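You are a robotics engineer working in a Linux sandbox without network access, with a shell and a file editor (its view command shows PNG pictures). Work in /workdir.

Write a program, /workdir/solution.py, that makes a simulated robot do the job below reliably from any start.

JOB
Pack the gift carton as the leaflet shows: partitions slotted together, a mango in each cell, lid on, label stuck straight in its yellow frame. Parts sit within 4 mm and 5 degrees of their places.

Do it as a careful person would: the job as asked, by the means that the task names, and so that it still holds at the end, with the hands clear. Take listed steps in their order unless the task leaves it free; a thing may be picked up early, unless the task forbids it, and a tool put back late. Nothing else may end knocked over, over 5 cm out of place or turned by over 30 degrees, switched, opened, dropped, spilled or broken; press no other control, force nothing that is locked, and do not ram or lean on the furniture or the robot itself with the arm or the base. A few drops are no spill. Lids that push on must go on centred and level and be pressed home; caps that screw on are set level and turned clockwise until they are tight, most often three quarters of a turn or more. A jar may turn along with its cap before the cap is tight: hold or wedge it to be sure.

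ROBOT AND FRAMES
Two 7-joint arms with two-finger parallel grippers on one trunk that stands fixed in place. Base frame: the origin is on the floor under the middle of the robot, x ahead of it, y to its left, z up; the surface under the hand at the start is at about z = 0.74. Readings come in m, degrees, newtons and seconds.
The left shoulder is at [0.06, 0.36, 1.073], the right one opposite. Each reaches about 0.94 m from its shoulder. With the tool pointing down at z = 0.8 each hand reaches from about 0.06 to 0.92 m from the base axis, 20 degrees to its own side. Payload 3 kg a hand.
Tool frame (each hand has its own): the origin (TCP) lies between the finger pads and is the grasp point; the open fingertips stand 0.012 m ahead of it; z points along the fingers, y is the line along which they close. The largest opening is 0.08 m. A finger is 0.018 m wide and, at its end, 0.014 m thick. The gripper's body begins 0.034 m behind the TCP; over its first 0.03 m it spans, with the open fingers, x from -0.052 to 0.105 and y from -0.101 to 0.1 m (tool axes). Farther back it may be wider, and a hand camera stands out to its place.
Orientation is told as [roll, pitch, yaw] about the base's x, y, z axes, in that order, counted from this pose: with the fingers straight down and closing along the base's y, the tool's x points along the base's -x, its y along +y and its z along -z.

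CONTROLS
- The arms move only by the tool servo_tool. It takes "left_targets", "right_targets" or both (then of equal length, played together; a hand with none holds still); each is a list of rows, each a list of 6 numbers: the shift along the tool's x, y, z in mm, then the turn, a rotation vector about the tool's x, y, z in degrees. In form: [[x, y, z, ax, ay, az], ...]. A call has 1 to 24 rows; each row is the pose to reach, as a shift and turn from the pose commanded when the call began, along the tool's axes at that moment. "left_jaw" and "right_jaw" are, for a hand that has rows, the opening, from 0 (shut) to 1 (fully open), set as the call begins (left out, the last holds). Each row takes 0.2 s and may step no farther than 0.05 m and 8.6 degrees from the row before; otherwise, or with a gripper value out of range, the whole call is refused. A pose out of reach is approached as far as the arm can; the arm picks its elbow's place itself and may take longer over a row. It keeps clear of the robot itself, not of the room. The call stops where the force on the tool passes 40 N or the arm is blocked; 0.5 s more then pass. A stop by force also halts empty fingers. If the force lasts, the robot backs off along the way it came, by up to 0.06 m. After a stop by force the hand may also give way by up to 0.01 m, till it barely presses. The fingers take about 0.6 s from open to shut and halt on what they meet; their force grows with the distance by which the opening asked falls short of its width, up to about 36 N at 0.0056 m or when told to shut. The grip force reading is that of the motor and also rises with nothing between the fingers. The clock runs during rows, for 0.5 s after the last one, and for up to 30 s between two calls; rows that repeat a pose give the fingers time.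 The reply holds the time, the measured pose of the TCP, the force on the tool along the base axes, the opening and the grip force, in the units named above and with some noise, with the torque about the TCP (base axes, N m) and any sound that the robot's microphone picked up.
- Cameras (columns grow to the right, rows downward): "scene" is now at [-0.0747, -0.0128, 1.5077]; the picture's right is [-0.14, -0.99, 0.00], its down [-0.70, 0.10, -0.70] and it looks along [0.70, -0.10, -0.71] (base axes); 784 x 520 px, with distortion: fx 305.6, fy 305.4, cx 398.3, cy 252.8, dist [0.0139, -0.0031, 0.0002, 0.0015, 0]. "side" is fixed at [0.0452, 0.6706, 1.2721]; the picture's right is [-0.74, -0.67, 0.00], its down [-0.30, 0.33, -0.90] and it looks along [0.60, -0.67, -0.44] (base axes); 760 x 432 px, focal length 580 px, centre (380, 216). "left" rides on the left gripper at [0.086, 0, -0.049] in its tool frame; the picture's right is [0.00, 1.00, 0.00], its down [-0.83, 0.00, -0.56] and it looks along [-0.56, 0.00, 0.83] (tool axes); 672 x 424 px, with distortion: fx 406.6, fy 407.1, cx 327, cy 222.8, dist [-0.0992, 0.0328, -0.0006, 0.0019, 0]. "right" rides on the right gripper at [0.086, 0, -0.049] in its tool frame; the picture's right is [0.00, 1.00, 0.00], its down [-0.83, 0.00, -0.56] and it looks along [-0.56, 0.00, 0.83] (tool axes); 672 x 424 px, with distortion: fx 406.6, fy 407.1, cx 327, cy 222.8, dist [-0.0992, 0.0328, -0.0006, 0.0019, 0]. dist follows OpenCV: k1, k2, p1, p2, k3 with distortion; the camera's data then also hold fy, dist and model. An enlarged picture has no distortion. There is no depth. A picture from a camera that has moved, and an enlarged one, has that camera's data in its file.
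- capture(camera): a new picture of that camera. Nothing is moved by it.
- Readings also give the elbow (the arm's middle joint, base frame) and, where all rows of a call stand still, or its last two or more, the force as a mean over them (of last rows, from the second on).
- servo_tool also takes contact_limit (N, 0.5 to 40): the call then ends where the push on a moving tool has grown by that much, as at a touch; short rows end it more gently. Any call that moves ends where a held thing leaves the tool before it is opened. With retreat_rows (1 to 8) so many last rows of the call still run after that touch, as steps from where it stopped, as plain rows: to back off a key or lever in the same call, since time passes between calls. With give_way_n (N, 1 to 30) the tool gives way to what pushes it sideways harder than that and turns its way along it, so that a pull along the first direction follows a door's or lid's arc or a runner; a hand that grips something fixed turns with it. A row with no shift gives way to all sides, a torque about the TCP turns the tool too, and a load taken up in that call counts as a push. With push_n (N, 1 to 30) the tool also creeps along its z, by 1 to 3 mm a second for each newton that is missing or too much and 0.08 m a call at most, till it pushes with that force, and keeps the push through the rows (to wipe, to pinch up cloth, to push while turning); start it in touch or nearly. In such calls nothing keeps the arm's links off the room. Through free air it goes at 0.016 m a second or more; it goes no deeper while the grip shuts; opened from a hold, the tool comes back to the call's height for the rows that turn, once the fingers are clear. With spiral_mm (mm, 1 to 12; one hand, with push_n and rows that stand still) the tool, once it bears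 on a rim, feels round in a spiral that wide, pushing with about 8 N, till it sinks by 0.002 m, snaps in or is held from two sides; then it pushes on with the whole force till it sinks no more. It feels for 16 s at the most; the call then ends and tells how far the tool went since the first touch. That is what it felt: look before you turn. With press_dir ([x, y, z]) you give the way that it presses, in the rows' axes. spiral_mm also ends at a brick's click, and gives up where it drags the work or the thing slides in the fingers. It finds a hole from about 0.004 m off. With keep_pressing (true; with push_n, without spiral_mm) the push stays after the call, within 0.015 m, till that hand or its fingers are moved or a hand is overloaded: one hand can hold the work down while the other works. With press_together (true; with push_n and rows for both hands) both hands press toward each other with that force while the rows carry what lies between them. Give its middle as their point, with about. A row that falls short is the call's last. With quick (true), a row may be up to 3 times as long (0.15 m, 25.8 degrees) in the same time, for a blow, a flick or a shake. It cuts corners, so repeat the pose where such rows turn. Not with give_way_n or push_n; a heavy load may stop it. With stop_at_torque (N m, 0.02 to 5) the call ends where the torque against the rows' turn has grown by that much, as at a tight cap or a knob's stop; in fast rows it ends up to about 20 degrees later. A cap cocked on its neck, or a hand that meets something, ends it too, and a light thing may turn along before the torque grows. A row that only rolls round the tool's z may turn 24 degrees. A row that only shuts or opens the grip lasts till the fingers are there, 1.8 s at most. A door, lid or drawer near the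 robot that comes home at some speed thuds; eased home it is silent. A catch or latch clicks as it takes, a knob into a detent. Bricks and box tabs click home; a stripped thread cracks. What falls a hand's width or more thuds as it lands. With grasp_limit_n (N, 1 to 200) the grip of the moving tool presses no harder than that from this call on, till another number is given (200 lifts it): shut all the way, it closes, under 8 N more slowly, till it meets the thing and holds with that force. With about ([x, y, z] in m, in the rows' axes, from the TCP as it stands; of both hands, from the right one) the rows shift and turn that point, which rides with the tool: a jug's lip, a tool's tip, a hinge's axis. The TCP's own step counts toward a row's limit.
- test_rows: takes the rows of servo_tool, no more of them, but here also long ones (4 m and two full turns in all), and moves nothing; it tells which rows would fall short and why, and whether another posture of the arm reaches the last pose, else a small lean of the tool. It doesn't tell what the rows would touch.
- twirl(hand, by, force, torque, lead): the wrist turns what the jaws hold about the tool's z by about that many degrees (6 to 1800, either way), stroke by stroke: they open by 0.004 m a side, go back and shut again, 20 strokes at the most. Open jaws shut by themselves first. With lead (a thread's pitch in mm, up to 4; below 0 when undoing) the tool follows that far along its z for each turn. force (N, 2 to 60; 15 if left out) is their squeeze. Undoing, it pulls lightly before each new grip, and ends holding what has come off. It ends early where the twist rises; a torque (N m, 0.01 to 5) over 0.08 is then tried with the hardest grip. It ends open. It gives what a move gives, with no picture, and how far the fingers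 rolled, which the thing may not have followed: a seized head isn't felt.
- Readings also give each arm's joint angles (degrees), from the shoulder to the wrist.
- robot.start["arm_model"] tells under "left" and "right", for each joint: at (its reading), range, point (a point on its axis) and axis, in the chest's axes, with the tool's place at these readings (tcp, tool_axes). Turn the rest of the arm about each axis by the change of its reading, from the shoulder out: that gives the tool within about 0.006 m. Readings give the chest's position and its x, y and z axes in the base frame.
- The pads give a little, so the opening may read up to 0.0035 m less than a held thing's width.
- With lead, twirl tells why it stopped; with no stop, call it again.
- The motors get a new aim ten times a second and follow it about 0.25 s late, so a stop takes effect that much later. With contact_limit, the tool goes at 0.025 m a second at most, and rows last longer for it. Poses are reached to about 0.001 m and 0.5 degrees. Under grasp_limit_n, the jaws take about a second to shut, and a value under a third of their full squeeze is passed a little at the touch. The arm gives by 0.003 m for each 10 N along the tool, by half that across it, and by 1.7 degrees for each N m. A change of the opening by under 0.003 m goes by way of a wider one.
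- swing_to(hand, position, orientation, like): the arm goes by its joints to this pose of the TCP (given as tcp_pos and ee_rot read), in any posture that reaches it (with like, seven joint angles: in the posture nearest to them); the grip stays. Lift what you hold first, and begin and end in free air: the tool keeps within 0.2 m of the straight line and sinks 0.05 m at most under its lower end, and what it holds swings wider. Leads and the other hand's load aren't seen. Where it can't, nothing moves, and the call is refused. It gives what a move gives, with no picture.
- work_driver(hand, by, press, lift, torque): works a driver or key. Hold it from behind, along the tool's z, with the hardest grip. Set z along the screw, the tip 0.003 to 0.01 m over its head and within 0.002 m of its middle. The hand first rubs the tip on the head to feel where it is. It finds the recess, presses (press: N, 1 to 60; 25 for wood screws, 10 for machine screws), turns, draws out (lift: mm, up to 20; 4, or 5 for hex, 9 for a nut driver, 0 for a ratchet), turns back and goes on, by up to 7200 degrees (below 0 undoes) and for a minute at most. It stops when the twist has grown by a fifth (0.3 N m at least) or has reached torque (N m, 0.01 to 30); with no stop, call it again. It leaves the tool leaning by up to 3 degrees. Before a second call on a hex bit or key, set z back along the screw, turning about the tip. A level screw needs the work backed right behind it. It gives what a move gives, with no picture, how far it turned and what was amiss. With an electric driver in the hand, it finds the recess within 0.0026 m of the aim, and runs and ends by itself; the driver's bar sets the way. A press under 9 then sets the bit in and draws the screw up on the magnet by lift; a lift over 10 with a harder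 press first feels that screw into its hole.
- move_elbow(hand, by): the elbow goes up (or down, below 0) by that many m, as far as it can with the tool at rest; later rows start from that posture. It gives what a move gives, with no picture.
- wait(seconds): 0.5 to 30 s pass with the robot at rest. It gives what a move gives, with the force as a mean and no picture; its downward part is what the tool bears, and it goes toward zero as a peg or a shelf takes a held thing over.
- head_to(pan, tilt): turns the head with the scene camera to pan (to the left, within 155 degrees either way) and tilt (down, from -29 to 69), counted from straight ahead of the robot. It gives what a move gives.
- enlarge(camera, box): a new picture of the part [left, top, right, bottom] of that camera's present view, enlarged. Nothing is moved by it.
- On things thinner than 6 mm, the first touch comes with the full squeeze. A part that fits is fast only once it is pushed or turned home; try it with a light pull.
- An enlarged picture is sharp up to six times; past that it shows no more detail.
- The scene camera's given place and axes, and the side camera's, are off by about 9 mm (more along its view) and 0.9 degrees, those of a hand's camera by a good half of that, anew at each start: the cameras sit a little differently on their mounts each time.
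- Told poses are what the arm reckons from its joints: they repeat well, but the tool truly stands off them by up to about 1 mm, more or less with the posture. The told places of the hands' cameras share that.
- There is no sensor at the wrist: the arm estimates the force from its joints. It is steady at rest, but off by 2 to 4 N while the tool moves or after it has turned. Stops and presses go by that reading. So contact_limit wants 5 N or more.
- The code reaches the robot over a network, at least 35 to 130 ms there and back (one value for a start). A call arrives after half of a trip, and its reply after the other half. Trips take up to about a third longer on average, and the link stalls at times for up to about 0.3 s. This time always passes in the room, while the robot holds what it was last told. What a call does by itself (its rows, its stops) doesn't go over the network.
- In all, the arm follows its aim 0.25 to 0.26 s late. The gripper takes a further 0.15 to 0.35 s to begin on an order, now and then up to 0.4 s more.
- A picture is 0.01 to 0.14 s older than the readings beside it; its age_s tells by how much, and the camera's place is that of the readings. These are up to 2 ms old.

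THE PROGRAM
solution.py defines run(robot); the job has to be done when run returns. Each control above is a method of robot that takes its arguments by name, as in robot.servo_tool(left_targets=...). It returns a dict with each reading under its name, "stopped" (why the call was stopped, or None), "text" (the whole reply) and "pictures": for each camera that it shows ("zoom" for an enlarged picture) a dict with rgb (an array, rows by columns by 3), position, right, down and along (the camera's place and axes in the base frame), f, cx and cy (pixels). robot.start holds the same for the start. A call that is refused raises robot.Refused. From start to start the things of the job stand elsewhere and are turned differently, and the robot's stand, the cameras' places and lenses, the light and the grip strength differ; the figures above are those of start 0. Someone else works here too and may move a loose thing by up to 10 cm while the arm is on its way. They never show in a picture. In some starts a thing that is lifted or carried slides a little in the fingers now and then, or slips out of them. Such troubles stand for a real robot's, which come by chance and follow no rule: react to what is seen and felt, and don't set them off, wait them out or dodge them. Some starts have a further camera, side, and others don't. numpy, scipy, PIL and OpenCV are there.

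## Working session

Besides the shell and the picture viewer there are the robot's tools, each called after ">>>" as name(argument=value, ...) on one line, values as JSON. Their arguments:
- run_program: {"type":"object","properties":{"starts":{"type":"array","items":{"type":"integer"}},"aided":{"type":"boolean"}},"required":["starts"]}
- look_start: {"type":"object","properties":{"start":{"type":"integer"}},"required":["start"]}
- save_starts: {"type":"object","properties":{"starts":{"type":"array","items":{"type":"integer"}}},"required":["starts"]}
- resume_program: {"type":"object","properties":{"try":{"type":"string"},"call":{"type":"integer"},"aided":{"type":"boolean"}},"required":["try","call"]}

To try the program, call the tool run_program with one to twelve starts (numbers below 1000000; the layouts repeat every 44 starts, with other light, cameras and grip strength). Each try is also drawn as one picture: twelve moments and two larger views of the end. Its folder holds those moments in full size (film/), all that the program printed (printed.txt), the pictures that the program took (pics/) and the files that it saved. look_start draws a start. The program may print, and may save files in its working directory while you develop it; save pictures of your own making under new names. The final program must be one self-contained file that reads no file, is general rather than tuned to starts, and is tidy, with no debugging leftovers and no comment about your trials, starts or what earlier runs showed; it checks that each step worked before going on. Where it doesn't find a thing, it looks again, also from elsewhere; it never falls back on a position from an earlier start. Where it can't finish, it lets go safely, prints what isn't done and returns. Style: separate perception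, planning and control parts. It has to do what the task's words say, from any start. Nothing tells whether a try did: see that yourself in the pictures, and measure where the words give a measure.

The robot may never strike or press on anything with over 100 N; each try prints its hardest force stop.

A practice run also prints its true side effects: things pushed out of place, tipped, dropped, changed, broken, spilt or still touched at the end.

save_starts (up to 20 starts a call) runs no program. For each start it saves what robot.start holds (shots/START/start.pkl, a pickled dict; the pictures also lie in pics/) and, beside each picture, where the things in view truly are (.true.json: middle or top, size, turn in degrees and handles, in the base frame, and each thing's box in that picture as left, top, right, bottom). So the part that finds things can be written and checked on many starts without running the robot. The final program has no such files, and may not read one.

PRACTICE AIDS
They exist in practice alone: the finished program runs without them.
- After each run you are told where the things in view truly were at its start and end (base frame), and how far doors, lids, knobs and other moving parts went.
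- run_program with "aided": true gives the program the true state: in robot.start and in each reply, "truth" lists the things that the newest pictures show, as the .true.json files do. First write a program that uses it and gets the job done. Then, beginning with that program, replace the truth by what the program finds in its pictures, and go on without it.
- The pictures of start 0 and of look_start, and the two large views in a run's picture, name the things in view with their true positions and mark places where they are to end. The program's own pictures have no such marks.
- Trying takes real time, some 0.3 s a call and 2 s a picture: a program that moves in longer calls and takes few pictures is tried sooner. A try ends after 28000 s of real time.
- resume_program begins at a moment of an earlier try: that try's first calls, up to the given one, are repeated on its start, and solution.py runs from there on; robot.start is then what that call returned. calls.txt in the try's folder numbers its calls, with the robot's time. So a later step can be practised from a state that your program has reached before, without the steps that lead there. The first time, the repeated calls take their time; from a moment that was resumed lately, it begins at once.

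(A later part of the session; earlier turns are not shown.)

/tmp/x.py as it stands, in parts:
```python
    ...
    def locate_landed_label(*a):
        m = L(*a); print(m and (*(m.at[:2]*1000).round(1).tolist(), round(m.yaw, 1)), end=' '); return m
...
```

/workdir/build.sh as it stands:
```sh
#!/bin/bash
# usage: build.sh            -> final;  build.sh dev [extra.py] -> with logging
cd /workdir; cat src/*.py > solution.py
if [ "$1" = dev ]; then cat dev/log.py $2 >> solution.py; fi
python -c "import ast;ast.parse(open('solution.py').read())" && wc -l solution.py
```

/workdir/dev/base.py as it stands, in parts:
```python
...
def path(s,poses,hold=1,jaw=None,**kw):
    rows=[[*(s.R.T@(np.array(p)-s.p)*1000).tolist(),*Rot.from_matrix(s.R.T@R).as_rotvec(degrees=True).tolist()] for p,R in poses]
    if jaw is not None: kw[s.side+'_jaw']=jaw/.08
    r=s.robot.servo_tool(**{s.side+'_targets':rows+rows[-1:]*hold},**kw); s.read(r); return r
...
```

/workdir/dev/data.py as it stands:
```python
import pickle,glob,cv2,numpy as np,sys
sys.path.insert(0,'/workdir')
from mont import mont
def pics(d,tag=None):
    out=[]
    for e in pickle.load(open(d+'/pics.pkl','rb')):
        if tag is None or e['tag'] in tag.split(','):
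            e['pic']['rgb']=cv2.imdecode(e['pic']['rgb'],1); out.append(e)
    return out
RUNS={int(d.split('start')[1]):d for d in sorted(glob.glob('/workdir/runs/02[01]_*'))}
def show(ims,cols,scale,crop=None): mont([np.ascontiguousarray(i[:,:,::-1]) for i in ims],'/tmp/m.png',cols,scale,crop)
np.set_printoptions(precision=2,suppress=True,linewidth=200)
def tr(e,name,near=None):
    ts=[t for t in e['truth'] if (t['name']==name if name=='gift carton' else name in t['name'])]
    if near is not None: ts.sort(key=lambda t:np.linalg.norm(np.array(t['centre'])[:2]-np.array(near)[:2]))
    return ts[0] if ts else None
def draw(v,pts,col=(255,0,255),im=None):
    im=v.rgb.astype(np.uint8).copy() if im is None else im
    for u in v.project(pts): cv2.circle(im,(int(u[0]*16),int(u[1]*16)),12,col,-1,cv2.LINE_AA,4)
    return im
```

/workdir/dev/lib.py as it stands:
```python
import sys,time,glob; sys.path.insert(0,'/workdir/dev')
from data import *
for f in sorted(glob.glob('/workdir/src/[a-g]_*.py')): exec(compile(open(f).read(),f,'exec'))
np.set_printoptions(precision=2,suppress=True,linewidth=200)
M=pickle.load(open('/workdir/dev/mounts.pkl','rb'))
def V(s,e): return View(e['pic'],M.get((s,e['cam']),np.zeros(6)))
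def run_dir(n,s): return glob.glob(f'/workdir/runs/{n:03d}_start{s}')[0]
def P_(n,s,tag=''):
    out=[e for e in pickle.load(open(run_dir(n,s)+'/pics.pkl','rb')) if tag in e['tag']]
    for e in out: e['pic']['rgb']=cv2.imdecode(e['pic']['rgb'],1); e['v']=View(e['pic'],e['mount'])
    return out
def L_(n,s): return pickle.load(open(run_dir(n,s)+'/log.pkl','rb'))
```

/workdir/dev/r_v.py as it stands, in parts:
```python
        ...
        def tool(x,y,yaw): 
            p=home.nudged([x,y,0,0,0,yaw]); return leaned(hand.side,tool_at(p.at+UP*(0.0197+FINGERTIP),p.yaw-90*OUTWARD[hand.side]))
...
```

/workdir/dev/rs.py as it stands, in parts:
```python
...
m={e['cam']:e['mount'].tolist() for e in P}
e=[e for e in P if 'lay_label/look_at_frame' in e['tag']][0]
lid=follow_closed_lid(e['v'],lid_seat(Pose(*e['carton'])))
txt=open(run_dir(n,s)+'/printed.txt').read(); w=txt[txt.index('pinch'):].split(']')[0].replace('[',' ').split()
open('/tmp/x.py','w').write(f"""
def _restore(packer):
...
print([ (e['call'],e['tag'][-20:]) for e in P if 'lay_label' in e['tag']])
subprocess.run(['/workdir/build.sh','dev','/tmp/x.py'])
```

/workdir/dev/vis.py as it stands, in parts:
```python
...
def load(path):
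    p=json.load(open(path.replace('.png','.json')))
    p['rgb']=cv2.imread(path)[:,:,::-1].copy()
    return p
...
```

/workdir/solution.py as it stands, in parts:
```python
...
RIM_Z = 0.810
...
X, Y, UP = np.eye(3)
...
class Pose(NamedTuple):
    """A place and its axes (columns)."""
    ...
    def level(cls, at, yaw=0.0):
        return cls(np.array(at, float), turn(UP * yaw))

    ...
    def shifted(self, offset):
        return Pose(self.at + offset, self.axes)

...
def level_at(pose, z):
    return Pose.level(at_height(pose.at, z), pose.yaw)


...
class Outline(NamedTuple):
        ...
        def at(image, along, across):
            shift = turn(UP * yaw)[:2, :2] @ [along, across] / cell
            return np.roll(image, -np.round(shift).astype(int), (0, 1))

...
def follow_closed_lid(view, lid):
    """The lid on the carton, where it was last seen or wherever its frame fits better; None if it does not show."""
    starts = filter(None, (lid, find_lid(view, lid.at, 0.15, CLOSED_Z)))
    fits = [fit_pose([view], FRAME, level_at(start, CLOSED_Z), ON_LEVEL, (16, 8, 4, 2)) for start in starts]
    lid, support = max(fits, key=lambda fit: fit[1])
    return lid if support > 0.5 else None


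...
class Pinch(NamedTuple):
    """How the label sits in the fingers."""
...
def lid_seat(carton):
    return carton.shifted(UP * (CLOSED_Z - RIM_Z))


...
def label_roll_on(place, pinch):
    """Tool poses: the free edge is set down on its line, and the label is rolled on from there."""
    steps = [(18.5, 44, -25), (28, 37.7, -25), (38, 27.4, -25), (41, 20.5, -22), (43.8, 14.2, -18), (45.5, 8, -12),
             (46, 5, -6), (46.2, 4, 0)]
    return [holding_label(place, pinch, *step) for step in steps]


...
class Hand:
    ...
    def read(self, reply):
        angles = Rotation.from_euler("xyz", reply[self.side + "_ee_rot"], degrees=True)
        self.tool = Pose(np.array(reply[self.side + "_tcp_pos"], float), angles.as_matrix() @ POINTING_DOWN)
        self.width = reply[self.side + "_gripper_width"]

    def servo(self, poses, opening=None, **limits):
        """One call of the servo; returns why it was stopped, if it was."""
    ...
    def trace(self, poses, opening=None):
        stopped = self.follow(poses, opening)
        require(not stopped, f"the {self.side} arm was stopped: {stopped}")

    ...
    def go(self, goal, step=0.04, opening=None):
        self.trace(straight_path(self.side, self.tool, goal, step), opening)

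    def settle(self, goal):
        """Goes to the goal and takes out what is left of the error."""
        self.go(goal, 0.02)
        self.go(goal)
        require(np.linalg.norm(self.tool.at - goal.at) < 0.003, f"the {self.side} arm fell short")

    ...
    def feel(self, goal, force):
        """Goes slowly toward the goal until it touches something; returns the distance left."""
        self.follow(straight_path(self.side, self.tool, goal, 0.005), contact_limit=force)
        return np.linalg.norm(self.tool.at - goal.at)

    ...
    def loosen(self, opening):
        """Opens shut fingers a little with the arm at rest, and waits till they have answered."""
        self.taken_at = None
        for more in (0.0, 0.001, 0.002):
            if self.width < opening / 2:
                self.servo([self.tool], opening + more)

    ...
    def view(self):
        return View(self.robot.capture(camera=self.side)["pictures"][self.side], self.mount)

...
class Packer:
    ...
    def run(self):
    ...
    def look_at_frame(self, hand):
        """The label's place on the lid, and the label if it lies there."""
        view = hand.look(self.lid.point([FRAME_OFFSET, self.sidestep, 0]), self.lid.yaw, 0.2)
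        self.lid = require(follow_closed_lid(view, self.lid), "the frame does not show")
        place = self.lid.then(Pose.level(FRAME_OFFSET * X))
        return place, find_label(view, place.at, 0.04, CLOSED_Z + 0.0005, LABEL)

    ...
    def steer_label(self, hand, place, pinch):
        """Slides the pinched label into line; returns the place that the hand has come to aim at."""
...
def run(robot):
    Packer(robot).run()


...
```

```bash
cd /workdir/dev; cat > rs2.py <<'EOF'
# python rs2.py body.py [k=v ...]: states at lay_label for several tries -> solution.py
from lib import *
import subprocess, os
TR=[(65,165),(65,177),(61,168),(65,154),(65,180),(65,171)]
f='/workdir/dev/lab_states.pkl'; S=pickle.load(open(f,'rb')) if os.path.exists(f) else {}
for n,s in TR:
    if (n,s) in S: continue
    P=P_(n,s); m={e['cam']:e['mount'].tolist() for e in P}
    e=[e for e in P if 'lay_label/look_at_frame' in e['tag']][0]
    lid=follow_closed_lid(e['v'],lid_seat(Pose(*e['carton'])))
    txt=open(run_dir(n,s)+'/printed.txt').read(); w=txt[txt.index('pinch'):].split(']')[0].replace('[',' ').split()
    S[n,s]=dict(m=m,at=lid.at.tolist(),yaw=lid.yaw,pinch=(int(w[1]),float(w[3])/1000,float(w[4])/1000,float(w[5])),call=e['call']-1,t=L_(n,s)[e['call']-1][1]['t'])
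pickle.dump(S,open(f,'wb')); print({k:v['call'] for k,v in S.items()})
open('/tmp/x.py','w').write(f"""
_S={list(S.values())}
_A=dict({','.join(sys.argv[2:])})
def _restore(packer):
    s=min(_S,key=lambda s:abs(s['t']-packer.robot.start['t']))
    for k,v in s['m'].items(): packer.hands[k].mount=np.array(v)
    packer.lid=Pose.level(s['at'],s['yaw']); packer.carton=level_at(packer.lid,RIM_Z); packer.bench=packer.carton
    return Pinch(*s['pinch'])
def _say(packer,tag):
    r=dict([r for t,r in packer.robot.log if 'right_tcp_pos' in r][-1],truth=packer.robot.log[-1][1]['truth']); lab=[t for t in r['truth'] if 'label' in t['name']][0]; lid=[t for t in r['truth'] if 'lid' in t['name']][0]
    c=np.array(lid['centre'])+[-.066,0,0]
    print(tag,'z',round(r['right_tcp_pos'][2]*1000-825,1),'f',round(r['right_ft_force'][2]),'lab',((np.array(lab['centre'])-c)[:2]*1000).round().astype(int),round(lab['foot_top_z'][1]*1000-813),'t',lab['tilt'],round(lab['yaw']-lid['yaw']),'lid',((np.array(lid['centre'])-packer.lid.at)*1000).round().astype(int)[:2])
def _m(packer,tag):
    k=locate_landed_label(packer.hands['right'].view(), packer.lid); _say(packer,f"{{tag}} {{k and (*(k.at[:2]*1000).round(1).tolist(),round(k.yaw,1))}}")
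def _roll(packer,pinch):
    hand=packer.hands['right']; place,_=packer.look_at_frame(hand); path = label_roll_on(place, pinch)
    hand.go(path[0].shifted(UP * 0.08)); hand.settle(path[0].shifted(UP * 0.008)); hand.trace([path[0].shifted(UP * 0.003), path[0], *path])
    return hand,packer.steer_label(hand,place,pinch)
"""+open(sys.argv[1]).read())
subprocess.run(['/workdir/build.sh','dev','/tmp/x.py'])
EOF
cat > r_thru.py <<'EOF'
def _main(packer):
    pinch=_restore(packer); hand,place=_roll(packer,pinch); m=lambda t:_m(packer,t); m('steered'); t=hand.tool
    hand.servo([t]*2,0.0,grasp_limit_n=_A['g']); m('eased')
    for f in (8,8,12):
        hand.feel(t.shifted(-UP*.018),f); m(f'down {f}')
    low=hand.tool
    hand.loosen(.005); m('loose')
    hand.go(hand.tool.shifted(UP*.003),.002); m('up3'); t=hand.tool
    for o in (.011,.017,.023,.03):
        hand.trace([t.shifted(Y*(o-.005)/2)]*2,o); m(o)
EOF
python rs2.py r_thru.py g=2
```

```text
2112 solution.py
{(65, 165): 380, (65, 177): 319, (61, 168): 297, (65, 154): 317, (65, 180): 293, (65, 171): 330}
```

```bash
cd /workdir; cat dev/r_thru.py; cat dev/rs2.py; grep -n "label" src/g_plan.py | head -50
```

```text
def _main(packer):
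    pinch=_restore(packer); hand,place=_roll(packer,pinch); m=lambda t:_m(packer,t); m('steered'); t=hand.tool
    hand.servo([t]*2,0.0,grasp_limit_n=_A['g']); m('eased')
    for f in (8,8,12):
        hand.feel(t.shifted(-UP*.018),f); m(f'down {f}')
    low=hand.tool
    hand.loosen(.005); m('loose')
    hand.go(hand.tool.shifted(UP*.003),.002); m('up3'); t=hand.tool
    for o in (.011,.017,.023,.03):
        hand.trace([t.shifted(Y*(o-.005)/2)]*2,o); m(o)
# python rs2.py body.py [k=v ...]: states at lay_label for several tries -> solution.py
from lib import *
import subprocess, os
TR=[(65,165),(65,177),(61,168),(65,154),(65,180),(65,171)]
f='/workdir/dev/lab_states.pkl'; S=pickle.load(open(f,'rb')) if os.path.exists(f) else {}
for n,s in TR:
    if (n,s) in S: continue
    P=P_(n,s); m={e['cam']:e['mount'].tolist() for e in P}
    e=[e for e in P if 'lay_label/look_at_frame' in e['tag']][0]
    lid=follow_closed_lid(e['v'],lid_seat(Pose(*e['carton'])))
    txt=open(run_dir(n,s)+'/printed.txt').read(); w=txt[txt.index('pinch'):].split(']')[0].replace('[',' ').split()
    S[n,s]=dict(m=m,at=lid.at.tolist(),yaw=lid.yaw,pinch=(int(w[1]),float(w[3])/1000,float(w[4])/1000,float(w[5])),call=e['call']-1,t=L_(n,s)[e['call']-1][1]['t'])
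pickle.dump(S,open(f,'wb')); print({k:v['call'] for k,v in S.items()})
open('/tmp/x.py','w').write(f"""
_S={list(S.values())}
_A=dict({','.join(sys.argv[2:])})
def _restore(packer):
    s=min(_S,key=lambda s:abs(s['t']-packer.robot.start['t']))
    for k,v in s['m'].items(): packer.hands[k].mount=np.array(v)
    packer.lid=Pose.level(s['at'],s['yaw']); packer.carton=level_at(packer.lid,RIM_Z); packer.bench=packer.carton
    return Pinch(*s['pinch'])
def _say(packer,tag):
    r=dict([r for t,r in packer.robot.log if 'right_tcp_pos' in r][-1],truth=packer.robot.log[-1][1]['truth']); lab=[t for t in r['truth'] if 'label' in t['name']][0]; lid=[t for t in r['truth'] if 'lid' in t['name']][0]
    c=np.array(lid['centre'])+[-.066,0,0]
    print(tag,'z',round(r['right_tcp_pos'][2]*1000-825,1),'f',round(r['right_ft_force'][2]),'lab',((np.array(lab['centre'])-c)[:2]*1000).round().astype(int),round(lab['foot_top_z'][1]*1000-813),'t',lab['tilt'],round(lab['yaw']-lid['yaw']),'lid',((np.array(lid['centre'])-packer.lid.at)*1000).round().astype(int)[:2])
def _m(packer,tag):
    k=locate_landed_label(packer.hands['right'].view(), packer.lid); _say(packer,f"{{tag}} {{k and (*(k.at[:2]*1000).round(1).tolist(),round(k.yaw,1))}}")
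def _roll(packer,pinch):
    hand=packer.hands['right']; place,_=packer.look_at_frame(hand); path = label_roll_on(place, pinch)
    hand.go(path[0].shifted(UP * 0.08)); hand.settle(path[0].shifted(UP * 0.008)); hand.trace([path[0].shifted(UP * 0.003), path[0], *path])
    return hand,packer.steer_label(hand,place,pinch)
"""+open(sys.argv[1]).read())
subprocess.run(['/workdir/build.sh','dev','/tmp/x.py'])
28:LABEL_PLAY = 0.005      # an opening that frees the label's end but still fences it in
29:LABEL_LEAN = -50        # of the fingers that pick the label; they then slope down toward the stand
401:def holding_label(frame, pinch, y, z, lean):
402:    """Tool pose that has the pinched label's fold at (y, z) mm from its far end's place.
404:    The frame is that of the label's place; the poses for the other end are mirror images.
411:def label_grip(label, pinch, back):
412:    """Tool pose that has the label's end bent up at its fold, drawn back along the fingers by so much."""
413:    return holding_label(label, pinch._replace(free=pinch.free + back), 1000 * LABEL_FOLD, 0, LABEL_LEAN)
416:def label_lead(opening):
417:    """The label's end clings to the lower finger as that lifts it; till they shut, the fingers lead by this much."""
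422:def label_pick(label, pinch):
423:    """(opening, tool pose) pairs that bend the end up without pushing the label along its stand."""
424:    return [(opening, label_grip(label, pinch, -label_lead(opening)))
428:def plan_pinch(side, label, slid):
429:    """At the end that hangs over more, once the label has slid that far along its stand; skewed to be in reach."""
432:    free = LABEL_FOLD + label_lead(LABEL_OPENING) + max(0.003, short_of_stand)
434:    return next((pinch for pinch in pinches if stretch(side, label_grip(label, pinch, 0.025)) < REACH), pinches[-1])
437:def label_showing(lid):
438:    """Tool pose that turns a face of the held label up, over a dark part of the lid."""
442:def label_roll_on(place, pinch):
443:    """Tool poses: the free edge is set down on its line, and the label is rolled on from there."""
446:    return [holding_label(place, pinch, *step) for step in steps]
450:    """Whether the label was seen that near its place; a degree counts as 0.7 mm."""
459:def label_spread(place, pinch, tool):
460:    """(opening, tool pose) pairs: the finger on the glue stays, the other moves out over the label's flat part."""
465:def label_tack(place, pinch, tool):
466:    """Tool poses that lean about the label's fold, so that the outer finger comes down on the flat part."""
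472:def label_release(place, pinch):
474:    held = label_roll_on(place, pinch)[-1]
481:def label_presses(label):
482:    return [label.then(tool_at([x, y, FINGERTIP])) for y, xs in ((0, (-1, 1)), (-0.021, (1, -1)), (0.021, (-1, 1)))
```

```bash
cd /workdir; cat src/h_control.py
```

```text
# ======================================================================================
# Control
# ======================================================================================

class Trouble(Exception):
    """Something did not go as planned; the step may be tried again."""


def require(condition, trouble):
    if not condition:
        raise Trouble(trouble)
    return condition


class Hand:
    """One arm with its gripper and camera."""

    def __init__(self, robot, side):
        self.robot, self.side = robot, side
        self.mount = np.zeros(6)
        self.taken_at = None        # tool pose at which the thing in the fingers was gripped
        self.least_width = 0.0
        self.read(robot.start)

    def read(self, reply):
        angles = Rotation.from_euler("xyz", reply[self.side + "_ee_rot"], degrees=True)
        self.tool = Pose(np.array(reply[self.side + "_tcp_pos"], float), angles.as_matrix() @ POINTING_DOWN)
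        self.width = reply[self.side + "_gripper_width"]

    def servo(self, poses, opening=None, **limits):
        """One call of the servo; returns why it was stopped, if it was."""
        changes = [self.tool.inverse().then(pose) for pose in poses]
        limits[self.side + "_targets"] = [
            [*(change.at * 1000).tolist(), *Rotation.from_matrix(change.axes).as_rotvec(degrees=True).tolist()]
            for change in changes]
        if opening is not None:
            limits[self.side + "_jaw"] = min(1.0, opening / FULL_OPENING)
        reply = self.robot.servo_tool(**limits)
        self.read(reply)
        if self.taken_at is not None and (self.width < self.least_width or "left the tool" in str(reply["stopped"])):
            self.release(0.012)
            raise Trouble("it slipped out of the fingers")
        return reply["stopped"]

    def follow(self, poses, opening=None, **limits):
        """Runs through the poses; returns why it was stopped, if it was."""
        poses = [*poses, poses[-1]]
        while poses:
            count = len(poses) if len(poses) <= 22 else 20
            stopped = self.servo(poses[:count], opening, **limits)
            if stopped:
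                return stopped
            poses = poses[count:]
        return None

    def trace(self, poses, opening=None):
        stopped = self.follow(poses, opening)
        require(not stopped, f"the {self.side} arm was stopped: {stopped}")

    def step_through(self, steps):
        """Takes up each (opening, tool pose) in turn."""
        for opening, pose in steps:
            self.trace([pose] * 2, opening)

    def go(self, goal, step=0.04, opening=None):
        self.trace(straight_path(self.side, self.tool, goal, step), opening)

    def settle(self, goal):
        """Goes to the goal and takes out what is left of the error."""
        self.go(goal, 0.02)
        self.go(goal)
        require(np.linalg.norm(self.tool.at - goal.at) < 0.003, f"the {self.side} arm fell short")

    def rise(self, z=TRAVEL_Z, step=0.04):
        if self.tool.at[2] < z - 0.005:
            self.go(lifted(self.tool, z), step)

    def travel(self, goal, opening=None, height=TRAVEL_Z):
        """Goes to the goal, over the top of the work."""
        if apart(self.tool.at, goal.at) > 0.02:
            self.rise(height)
        if goal.at[2] < height:
            self.go(lifted(goal, height), opening=opening)
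        self.go(goal, opening=opening)

    def feel(self, goal, force):
        """Goes slowly toward the goal until it touches something; returns the distance left."""
        self.follow(straight_path(self.side, self.tool, goal, 0.005), contact_limit=force)
        return np.linalg.norm(self.tool.at - goal.at)

    def take(self, grip, force, widths):
        """Comes down on the grip from just above and shuts the fingers on a thing of such a width."""
        self.go(grip.shifted(UP * 0.045))
        require(self.feel(grip, 8) < 0.003, "the fingers met something on their way down")
        self.go(grip)
        self.shut(force, widths)

    def shut(self, force, widths):
        self.servo([self.tool], 0.0, grasp_limit_n=force)
        require(widths[0] < self.width < widths[1], "the fingers did not close on it")
        self.taken_at, self.least_width = self.tool, widths[0]

    def release(self, by):
        self.taken_at = None
        self.servo([self.tool], self.width + by)

    def loosen(self, opening):
        """Opens shut fingers a little with the arm at rest, and waits till they have answered."""
        self.taken_at = None
        for more in (0.0, 0.001, 0.002):
            if self.width < opening / 2:
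                self.servo([self.tool], opening + more)

    def lower(self, place, force=6):
        """Lowers what it holds until it rests, about at this tool pose."""
        self.travel(place.shifted(UP * 0.05))
        self.feel(place.shifted(-UP * 0.012), force)

    def set_down(self, place):
        self.lower(place)
        self.release(0.016)
        self.rise()

    def view(self):
        return View(self.robot.capture(camera=self.side)["pictures"][self.side], self.mount)

    def look(self, target, yaw=0.0, distance=0.33):
        self.travel(viewpoint(self.side, target, yaw, distance))
        return self.view()

    def park(self):
        if np.linalg.norm(self.tool.at - parking(self.side).at) > 0.02:
            self.travel(parking(self.side))
            # Move by move, the elbow wanders and the shoulder winds up; this undoes both.
            self.read(self.robot.swing_to(hand=self.side, position=parking(self.side).at.tolist(),
                                          orientation=[0, 0, 0], like=EASY_POSTURE))


class Packer:
    """The job, step by step. A step that is tried again first looks how far it got."""

    def __init__(self, robot):
        self.robot = robot
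        self.hands = {side: Hand(robot, side) for side in SHOULDERS}
        self.carton = None
        self.bench = None           # where the carton stood at first; the other things are looked for round there
        self.lid = None
        self.rack = None            # where the first partition stood, x toward the robot
        self.stand = None           # where the label lay at first
        self.mangoes = []           # seen, but not packed yet
        self.setbacks = 0           # in the present step

    def run(self):
        steps = [
            ("finding the carton", self.get_bearings, 3),
            ("the two-slot partition", lambda: self.fit_partition(None), 9),
            ("the far cross partition", lambda: self.fit_partition(SLOT_OFFSET), 9),
            ("the near cross partition", lambda: self.fit_partition(-SLOT_OFFSET), 9),
            ("a mango in each cell", self.pack_mangoes, 12),
            ("centring the mangoes", self.centre_mangoes, 5),
            ("the lid", self.close_lid, 6),
            ("the label", self.stick_label, 4),
        ]
        while steps and self.persist(*steps[0]):
            steps.pop(0)
        self.clear_hands()
        print("Not done: " + ", ".join(name for name, _, _ in steps) if steps else "The carton is packed.")

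    def attempt(self, name, action):
        try:
            action()
            return True
        except (Trouble, self.robot.Refused) as trouble:
            print(f"{name}: {trouble}")
            return False

    def persist(self, name, step, tries):
        for self.setbacks in range(tries):
            if self.attempt(name, step):
                return True
            self.mangoes = []
            for hand in self.hands.values():
                self.let_go(hand)
            self.clear_hands()
        return False

    def let_go(self, hand):
        """Puts what the hand holds back where it came from and lifts the hand clear."""
        if hand.taken_at is not None:
            self.attempt("putting it back", lambda: hand.set_down(hand.taken_at))
        if hand.tool.at[2] < TRAVEL_Z - 0.02 or hand.taken_at is not None:
            self.attempt("letting go", lambda: hand.release(0.012))
            self.attempt("lifting the hand", hand.rise)

    def clear_hands(self):
        for hand in self.hands.values():
            self.attempt("clearing the hands", hand.park)

    @property
    def sidestep(self):
        """After a setback, close looks are taken from a little aside, out of a glare or a shadow."""
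        return (0.0, 0.04, -0.04)[self.setbacks % 3]

    def use(self, side):
        """The hand of that side, once the other is out of its way."""
        for hand in self.hands.values():
            if hand.side != side:
                hand.park()
        return self.hands[side]

    def search(self, name, find, near, distance=0.38):
        """What find(view, spot) first finds, looking at near and then all over the table."""
        for spot in search_spots(near):
            found = find(self.use(nearer_side(spot + Y * 0.05)).look(spot, 0, distance), spot)
            if found:
                return found
        raise Trouble(f"{name} is nowhere to be seen")

    # ---- the carton ----

    def get_bearings(self):
        """Finds the carton and, on its rim, how each camera sits on its hand."""
        self.carton = self.search("the carton", lambda view, spot: find_carton(view, spot, 0.2, calibrated=False),
                                  np.array([0.63, 0.0, RIM_Z]), 0.42)
        for side in ("right", "left"):
            hand, views = self.use(side), []
            hand.mount = np.zeros(6)
            for yaw, aside, distance in CALIBRATION_LOOKS:
                view = hand.look(self.carton.at + Y * aside, yaw * OUTWARD[side], distance)
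                views.append((view, find_carton(view, self.carton.at, 0.05, calibrated=False)))
            views = [(view, carton) for view, carton in views if carton]
            require(len(views) >= 4, "the carton's rim does not show well")
            hand.mount, self.carton = require(calibrate_mount(views), "the views of the carton disagree")
        self.bench = self.carton

    def look_at_carton(self, hand, yaw=None):
        """Brings the carton's pose up to date and returns the view that showed it."""
        yaw = -90 * OUTWARD[hand.side] if yaw is None else yaw
        for distance, aside in ((0.33, 0), (0.42, 0), (0.42, -40 * np.sign(yaw or 1))):
            view = hand.look(self.carton.at, self.carton.yaw + yaw + aside, distance)
            carton = recheck_carton(view, self.carton)
            if carton:
                moved, self.carton = apart(carton.at, self.carton.at), carton
                if moved < 0.02:
                    return view
        if hand.taken_at is None:
            self.carton = self.search("the carton", find_carton, self.carton.at, 0.45)
        raise Trouble("the carton does not show where it was")

    def carry_over_carton(self, hand, goal, height=TRAVEL_Z):
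        """Brings the load near the tool pose goal() and sees that the carton has not moved; returns the view."""
        hand.travel(lifted(goal().nudged([20, 0, 0, 0, 0, 0]), max(height, 0.89)), height=height)
        view = hand.view()
        if not carton_stays(view, self.carton):
            self.look_at_carton(hand, yaw_and_lean(hand.side, hand.tool)[0] - self.carton.yaw)
            hand.travel(lifted(goal(), height), height=height)
            view = hand.view()
        return view

    # ---- the partitions ----

    def fit_partition(self, offset):
        """Slots in the two-slot partition (offset None) or the cross one at that offset."""
        length = partition_length(offset)
        hand, held = self.use(sides_for_seat(self.carton, offset)[0]), None
        if self.setbacks:
            if self.partition_is_in(hand, offset, length):
                return
            hand, held = self.take_fallen_partition(offset, length) or (self.use(hand.side), None)
        held = held or self.take_partition(hand, length)
        for attempt in range(5):
            if self.slot_in(hand, held, offset, length, wary=attempt < 3):
                hand.release(0.012)
                require(self.partition_is_in(hand, offset, length), "it does not stand in its place")
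                return
            hand.rise(step=0.015)
            held = self.square_partition(hand, length)
        raise Trouble("it does not go down")

    def look_at_rack(self, hand, aside=np.zeros(3)):
        """The view, and (pose, length) of each partition that stands in the rack, from the carton outward."""
        spot = self.bench.point([0, 0.2, -0.02]) + aside
        view = hand.look(spot)
        found = [(pose, length) for pose, length in find_partitions(view, spot, 0.09, self.bench.yaw)
                 if not beside_carton(self.carton, view.on_level(pose.at, BOARD_Z), 0.01)]
        return view, sorted(found, key=lambda partition: apart(partition[0].at, self.carton.at))

    def take_partition(self, hand, length):
        """Grips a partition of that length in the rack; returns its pose in the hand."""
        for aside in (np.zeros(3), 0.06 * Y, -0.06 * X):
            for rough in [pose for pose, its_length in self.look_at_rack(hand, aside)[1] if its_length == length]:
                hand.travel(partition_grip(rough, length).nudged([15, 0, -60, 0, 0, 0]), opening=0.018)
                partition = refine_partition(hand.view(), rough, length)
                if partition:
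                    self.rack = self.rack or partition
                    hand.take(partition_grip(partition, length), 200, PARTITION_WIDTHS)
                    return between_fingers(hand.tool, partition)
        raise Trouble("no such partition stands in the rack")

    def survey(self, offset, length, spot):
        """A fallen partition near the spot, if one is missing from the rack, and the obstacles round it."""
        hand, done = self.use("left"), SEATS.index(offset)
        rack_view, standing = self.look_at_rack(hand)
        # Every other time, those that seem to stand are doubted too: one may sit on top of a peg.
        sure = [card for card in standing if self.setbacks % 2 or card[1] != length]
        if sum(card[1] == length for card in sure) >= sum(partition_length(seat) == length for seat in SEATS[done:]):
            return None, None
        views = [hand.look(spot + Y * aside, yaw + 10 * (self.setbacks % 3 - 1), 0.36)
                 for yaw, aside in ((40, 0.03), (0, -0.07), (-90, 0), (-160, 0))]
        self.carton = recheck_carton(views[1], self.carton) or self.carton
        fallen = find_fallen_partition(views, length, standing_walls(self.carton, SEATS[:done], sure))
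        if fallen and fallen.tilt < 12:
            standing = [card for card in standing if abs(fallen.local(card[0].at)[1]) > 0.012]
        mangoes = [mango for view in (rack_view, *views[2:]) for mango in find_mangoes(view, spot, 0.33)]
        walls = standing_walls(self.carton, SEATS[:done], standing)
        return fallen, obstacle_tops(self.bench, walls, mangoes, self.rack)

    def take_fallen_partition(self, offset, length):
< truncated lines 321-405 >
...ner(hand.view(), standing, length)
            if not partition or apart(partition.at, standing.at) < 0.004:
                break
            along = hand.tool.local(partition_grip(partition, length).at)[0]
            hand.go(hand.tool.nudged([1000 * along, 0, 0, 0, 0, 0]), 0.005)
        hand.shut(200, PARTITION_WIDTHS)
        return between_fingers(hand.tool, partition or standing)

    def partition_is_in(self, hand, offset, length):
        view = self.look_at_carton(hand, -45 * OUTWARD[hand.side])
        return stands_at(view, partition_seat(self.carton, offset, hand.side), length)

    # ---- the mangoes ----

    def pack_mangoes(self):
        hand = self.use("left")
        for _ in range(3 * len(CELLS)):
            view = self.look_at_carton(hand)
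            empty = [cell for cell in CELLS if not holds_mango(view, cell_pose(self.carton, cell))]
            astride = covers_walls(view, wall_tops(self.carton))
            if astride is not None and self.setbacks < 6:     # later on, the sighting is doubted
                self.mangoes = find_mangoes(view, astride, 0.05, RIM_Z + 0.015) + self.mangoes
            if not empty:
                return
            hand = self.pack_mango(empty)
        raise Trouble("cells stay empty")

    def loose_mangoes(self, view, spot, radius=0.22):
        return [mango for mango in find_mangoes(view, spot, radius) if not beside_carton(self.carton, mango.at, 0.01)]

    def pack_mango(self, empty):
        """Brings one more mango into a cell; returns the hand that did it."""
        def release():
            return leaned_over_walls(side, mango_release(side, self.carton, cell, ahead))

        self.mangoes = self.mangoes or self.search("a mango", self.loose_mangoes, self.bench.point([0, 0.33, -0.04]))
        cell = min(empty, key=lambda cell: side_for_cell(self.carton, cell) == "left")
        side = side_for_cell(self.carton, cell)
        self.mangoes.sort(key=lambda mango: (mango.at[2] < RIM_Z, apart(mango.at, SHOULDERS[side])))
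        mango = self.mangoes.pop(self.setbacks // 2 % len(self.mangoes))
        if stretch(side, tool_at(mango.at + UP * MANGO_GRIP_RISE)) > REACH + 0.005:
            mango = self.lay_mango_aside(mango)
        mango = self.approach_mango(self.use(side), mango)
        if not stem_ahead(side, mango, self.carton) and self.setbacks < 4:
            mango = self.lay_mango_aside(mango)
            mango = self.approach_mango(self.use(side), mango)
        hand, ahead = self.use(side), stem_ahead(side, mango, self.carton)
        self.lift_mango(hand, mango)
        self.carry_over_carton(hand, release, MANGO_CARRY_Z)
        hand.go(release().shifted(UP * 0.04))
        require(hand.feel(release(), 8) < 0.003, "the mango met something over its cell")
        hand.go(release())
        hand.release(0.008)
        return hand

    def centre_mangoes(self):
        """Each hand looks over the row of cells on its side; a mango that lies off its place is moved there."""
        for side in ("right", "left"):
            beyond = {cell: np.zeros(3) for cell in CELLS if cell[1] * OUTWARD[side] > 0}
            for _ in range(5):
                view = self.look_at_carton(self.use(side))
                misses = {cell: locate_packed_mango(view, cell_pose(self.carton, cell)) for cell in beyond}
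                beyond = {cell: overshoot(miss, beyond[cell]) for cell, miss in misses.items() if lies_astray(miss)}
                if not beyond:
                    break
                for cell in beyond:
                    self.nudge_mango(cell, misses[cell], beyond[cell])

    def nudge_mango(self, cell, miss, beyond):
        hand = self.use(side_for_cell(self.carton, cell))
        opening, (first, *rest) = mango_nudge(hand.side, cell_pose(self.carton, cell), miss, beyond)
        hand.travel(first.shifted(UP * 0.04), opening=opening)
        hand.feel(first.shifted(-UP * 0.008), 6)
        hand.follow([pose.shifted(UP * (hand.tool.at[2] - first.at[2])) for pose in rest], push_n=6)
        hand.follow([hand.tool.shifted(UP * 0.012)])      # the gripper may report this as a lost hold
        hand.rise()

    def lay_mango_aside(self, rough):
        """Lays a mango where either hand can take it the right way round; returns the pose of the one lying there."""
        hand = self.use(nearer_side(rough.at))
        spots = handover_spots(self.carton)
        view = hand.look(spots[0].at + Y * 0.04, -90 * OUTWARD[hand.side])
        spot = next((spot for spot in spots if is_bare(view, spot, (0.045, 0.06))), None)
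        if not spot:
            return require(self.loose_mangoes(view, spots[0].at, 0.14), "there is no room to lay it down")[0]
        mango = self.approach_mango(hand, rough)
        self.lift_mango(hand, mango)
        yaw = spot.yaw + (-90 if stem_ahead(hand.side, mango, self.carton) else 45) * OUTWARD[hand.side]
        hand.set_down(tool_at(spot.at + UP * (MANGO_RISE + MANGO_GRIP_RISE), yaw))
        return Pose.level(spot.at + UP * MANGO_RISE, yaw)

    def approach_mango(self, hand, rough):
        """Brings the open hand over a mango, rolled clear of the carton if need be; returns the mango's pose."""
        for _ in range(4):
            mango = self.measure_mango(hand, rough)
            require(not lies_in_cell(mango, self.carton), "that mango is packed already")
            grip = mango_grip(hand.side, mango, self.carton)
            if not against_carton(grip, self.carton):
                return mango
            way = way_off_carton(mango, self.carton)
            self.shove(hand, *mango_roll(hand.side, mango.at, yaw_and_lean(hand.side, grip)[0], way), 0.002)
            rough = mango.shifted(way)
        raise Trouble("the mango stays against the carton")

    def lift_mango(self, hand, mango):
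        hand.take(mango_grip(hand.side, mango, self.carton), 10, (0.04, 0.064))
        hand.rise(MANGO_CARRY_Z, 0.02)

    def measure_mango(self, hand, rough):
        """Its pose, from two close views; the hand ends over it, ready to grip."""
        def outline_from(rough, yaw, back):
            tool = tool_at(rough.at, yaw).then(Pose.level(back + Y * self.sidestep))
            hand.travel(leaned(hand.side, tool, rough.at), opening=MANGO_OPENING)
            view = hand.view()
            near = min(find_mangoes(view, rough.at, 0.05, rough.at[2]), default=None,
                       key=lambda mango: apart(mango.at, rough.at))
            return view, require(near and outline_mango(view, near), "the mango is not where it was")

        first_view, first = outline_from(rough, facing_yaw(hand.side, rough), (0.02, 0.07, -0.19))
        yaw, _ = yaw_and_lean(hand.side, mango_grip(hand.side, first, self.carton))
        second_view, second = outline_from(first, yaw, (0.008, 0, -0.17))
        return require(place_mango([first_view, second_view], [first, second]), "the mango has moved")

    # ---- the lid ----

    def close_lid(self):
        def lid_at_any_height(view, spot):
            lids = (find_lid(view, spot, 0.22, z) for z in (BOARD_Z + LID_DEPTH, CLOSED_Z, RIM_Z + LID_DEPTH))
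            return next(filter(None, lids), None)

        lid = self.search("the lid", lid_at_any_height, self.bench.point([-0.05, -0.33, -0.03]))
        hand = self.use("right" if lid.at[1] < self.carton.at[1] + 0.2 else "left")
        on_carton = beside_carton(self.carton, lid.at, 0.05)
        if on_carton and self.lid_is_home(hand):
            return
        if on_carton or lid_needs_two_turns(hand.side, lid, lid_seat(self.carton)):
            rest = lid_rest(self.carton)
            hand.set_down(rest.then(self.take_lid(hand, lid, rest).inverse()))
            lid = rest
        self.look_at_carton(hand)
        seat = lid_seat(self.carton)
        held = self.take_lid(hand, lid, seat)
        before = locate_held_lid(hand.view(), hand.tool.then(held))
        before = before and hand.tool.inverse().then(before)
        hand.rise(LID_CARRY_Z, 0.02)
        hand.travel(lid_entry(seat)[0].then(held.inverse()).shifted(UP * 0.02), height=LID_CARRY_Z)
        now = before and locate_held_lid(hand.view(), hand.tool.then(before))
        if now:
            slide = hand.tool.then(before).inverse().then(now)
            if np.linalg.norm(slide.at) > 0.004 or slide.tilt > 2:
                held = held.then(slide)
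        entry = [pose.then(held.inverse()) for pose in lid_entry(seat)]
        hand.settle(entry[0])
        require(not hand.follow(entry[1:], contact_limit=15), "it caught on the rim")
        require(hand.feel(seat.nudged([-0.6, 0.6, -6, 0, 0, 0]).then(held.inverse()), 10) < 0.011, "it did not go down")
        hand.release(0.025)
        require(self.lid_is_home(hand), "it is not home")

    def take_lid(self, hand, lid, goal):
        """Grips the handle so that the lid can be brought to the goal; returns its pose in the hand."""
        for _ in range(3):
            over = lid_grip(hand.side, lid, goal).nudged([10 + 500 * self.sidestep, 0, -100, 0, 0, 0])
            hand.travel(over, opening=0.04)
            view, last = hand.view(), lid
            lid = refine_lid(view, last) or find_lid(view, last.at, 0.15, last.at[2])
            require(lid, "the lid is not where it was")
            if apart(lid.at, last.at) < 0.01:
                break
        grip = lid_grip(hand.side, lid, goal)
        hand.take(grip, 200, (0.008, 0.02))
        held = grip.inverse().then(lid)
        return held.shifted(grip.local(hand.tool.at) * [-1, 0, -1])

    def lid_is_home(self, hand):
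        seat = lid_seat(self.carton)
        view = hand.look(seat.point([FRAME_OFFSET, self.sidestep, 0]), seat.yaw, 0.2)
        lid = self.lid = refine_lid(view, seat) or find_lid(view, seat.at, 0.15, CLOSED_Z)
        return lid and abs(lid.at[2] - CLOSED_Z) < 0.004 and lid.tilt < 1.5 and abs(wrap(lid.yaw - seat.yaw)) < 45

    # ---- the label ----

    def stick_label(self):
        hand = self.use("right")
        place, label = self.look_at_frame(hand)
        if not label:
            self.lay_label(hand, self.take_label(hand))
            place, label = self.look_at_frame(hand)
            require(label, "it does not lie on the lid")
        presses = label_presses(label)
        hand.travel(presses[0].shifted(UP * 0.02), opening=0.0)
        for press in presses:
            hand.go(press.shifted(UP * 0.008))
            hand.feel(press.shifted(-UP * 0.004), 6)
            hand.go(press.shifted(UP * 0.008))
        place, label = self.look_at_frame(hand)
        off = place.inverse().then(require(label, "it does not lie on the lid"))
        print(f"The label is {1000 * apart(off.at, np.zeros(3)):.1f} mm and {abs(off.yaw):.1f} degrees off its place.")
        require(apart(off.at, np.zeros(3)) < 0.004 and abs(off.yaw) < 5, "it is not straight in its frame")

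    def look_at_frame(self, hand):
        """The label's place on the lid, and the label if it lies there."""
        view = hand.look(self.lid.point([FRAME_OFFSET, self.sidestep, 0]), self.lid.yaw, 0.2)
        self.lid = require(follow_closed_lid(view, self.lid), "the frame does not show")
        place = self.lid.then(Pose.level(FRAME_OFFSET * X))
        return place, find_label(view, place.at, 0.04, CLOSED_Z + 0.0005, LABEL)

    def look_at_stand(self, hand, near):
        """The label, if it lies on its stand there."""
        view = hand.look(near.point(Y * self.sidestep / 2), near.yaw, 0.2)
        return find_label(view, near.at, 0.06, LABEL_Z, LABEL_CLEAR_OF_STAND)

    def take_label(self, hand):
        """Lifts an end of the label, pinches it and peels the label off; returns the pinch."""
        near = self.stand or self.search(
            "the label", lambda view, spot: find_label(view, spot, 0.15, LABEL_Z, LABEL_CLEAR_OF_STAND),
            self.bench.point([0.12, -0.3, 0]), 0.3)
        label = require(self.look_at_stand(self.use(hand.side), near), "the label is not on its stand")
        self.stand = self.stand or label
        pinch = plan_pinch(hand.side, label, self.stand.local(label.at)[1])
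        ready, pick = label_grip(label, pinch, 0.025), label_pick(label, pinch)
        hand.go(ready.shifted(UP * 0.04), opening=LABEL_OPENING)
        hand.go(ready)
        hand.settle(pick[0][1])
        hand.step_through(pick[1:])
        hand.shut(200, LABEL_WIDTHS)
        hand.go(hand.tool.shifted(label.axes @ [0, -0.02 * pinch.end, 0.05]), 0.005)
        hand.rise()
        seen = self.show_label(hand, pinch)
        if not seen and self.look_at_stand(hand, self.stand):
            hand.release(0.012)
            raise Trouble("it stayed on its stand")
        return seen or pinch

    def show_label(self, hand, pinch):
        """Shows the held label to the other hand's camera; returns the pinch as seen, or None."""
        other = self.hands["left"]
        hand.go(label_showing(self.lid))
        view = other.look(hand.tool.point(UP * 0.035), -90, 0.3)
        other.park()
        return locate_held_label(view, hand.tool, pinch)

    def lay_label(self, hand, pinch):
        """Rolls the label on; once it stays in line between loosened fingers, tacks it down and lets go."""
        place, _ = self.look_at_frame(hand)
        path = label_roll_on(place, pinch)
        hand.go(path[0].shifted(UP * 0.08))
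        hand.settle(path[0].shifted(UP * 0.008))
        hand.trace([path[0].shifted(UP * 0.003), path[0], *path])
        for attempt in range(4):
            if attempt:
                hand.shut(200, LABEL_WIDTHS)
            place = self.steer_label(hand, place, pinch)
            pinch = self.press_fold(hand, place, pinch)
            hand.loosen(LABEL_PLAY)
            if lies_within(locate_landed_label(hand.view(), self.lid.mirrored(pinch.end)), 0.002 + 0.0004 * attempt):
                break
        hand.step_through(label_spread(place, pinch, hand.tool))
        upright = hand.tool
        hand.follow(label_tack(place, pinch, upright), contact_limit=8)
        hand.go(upright)
        hand.step_through(label_release(place, pinch))
        hand.go(hand.tool.shifted(UP * 0.03), 0.005)

    def steer_label(self, hand, place, pinch):
        """Slides the pinched label into line; returns the place that the hand has come to aim at."""
        for tolerance in np.linspace(0.0012, 0.0024, 6):
            miss = locate_landed_label(hand.view(), self.lid.mirrored(pinch.end))
            if not miss or lies_within(miss, tolerance):
                break
            place = steered(place, miss, pinch)
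            hand.trace(label_roll_on(place, pinch)[-1:])
        return place

    def press_fold(self, hand, place, pinch):
        """Pushes the label's fold onto the lid, so that the glue takes; returns the pinch as that shows it."""
        held = label_roll_on(place, pinch)[-1]
        hand.feel(held.shifted(-UP * 0.016), 6)
        return pinch._replace(free=pinch.free + min(0.0, hand.tool.at[2] - held.at[2] + 0.004))


def run(robot):
    Packer(robot).run()
```

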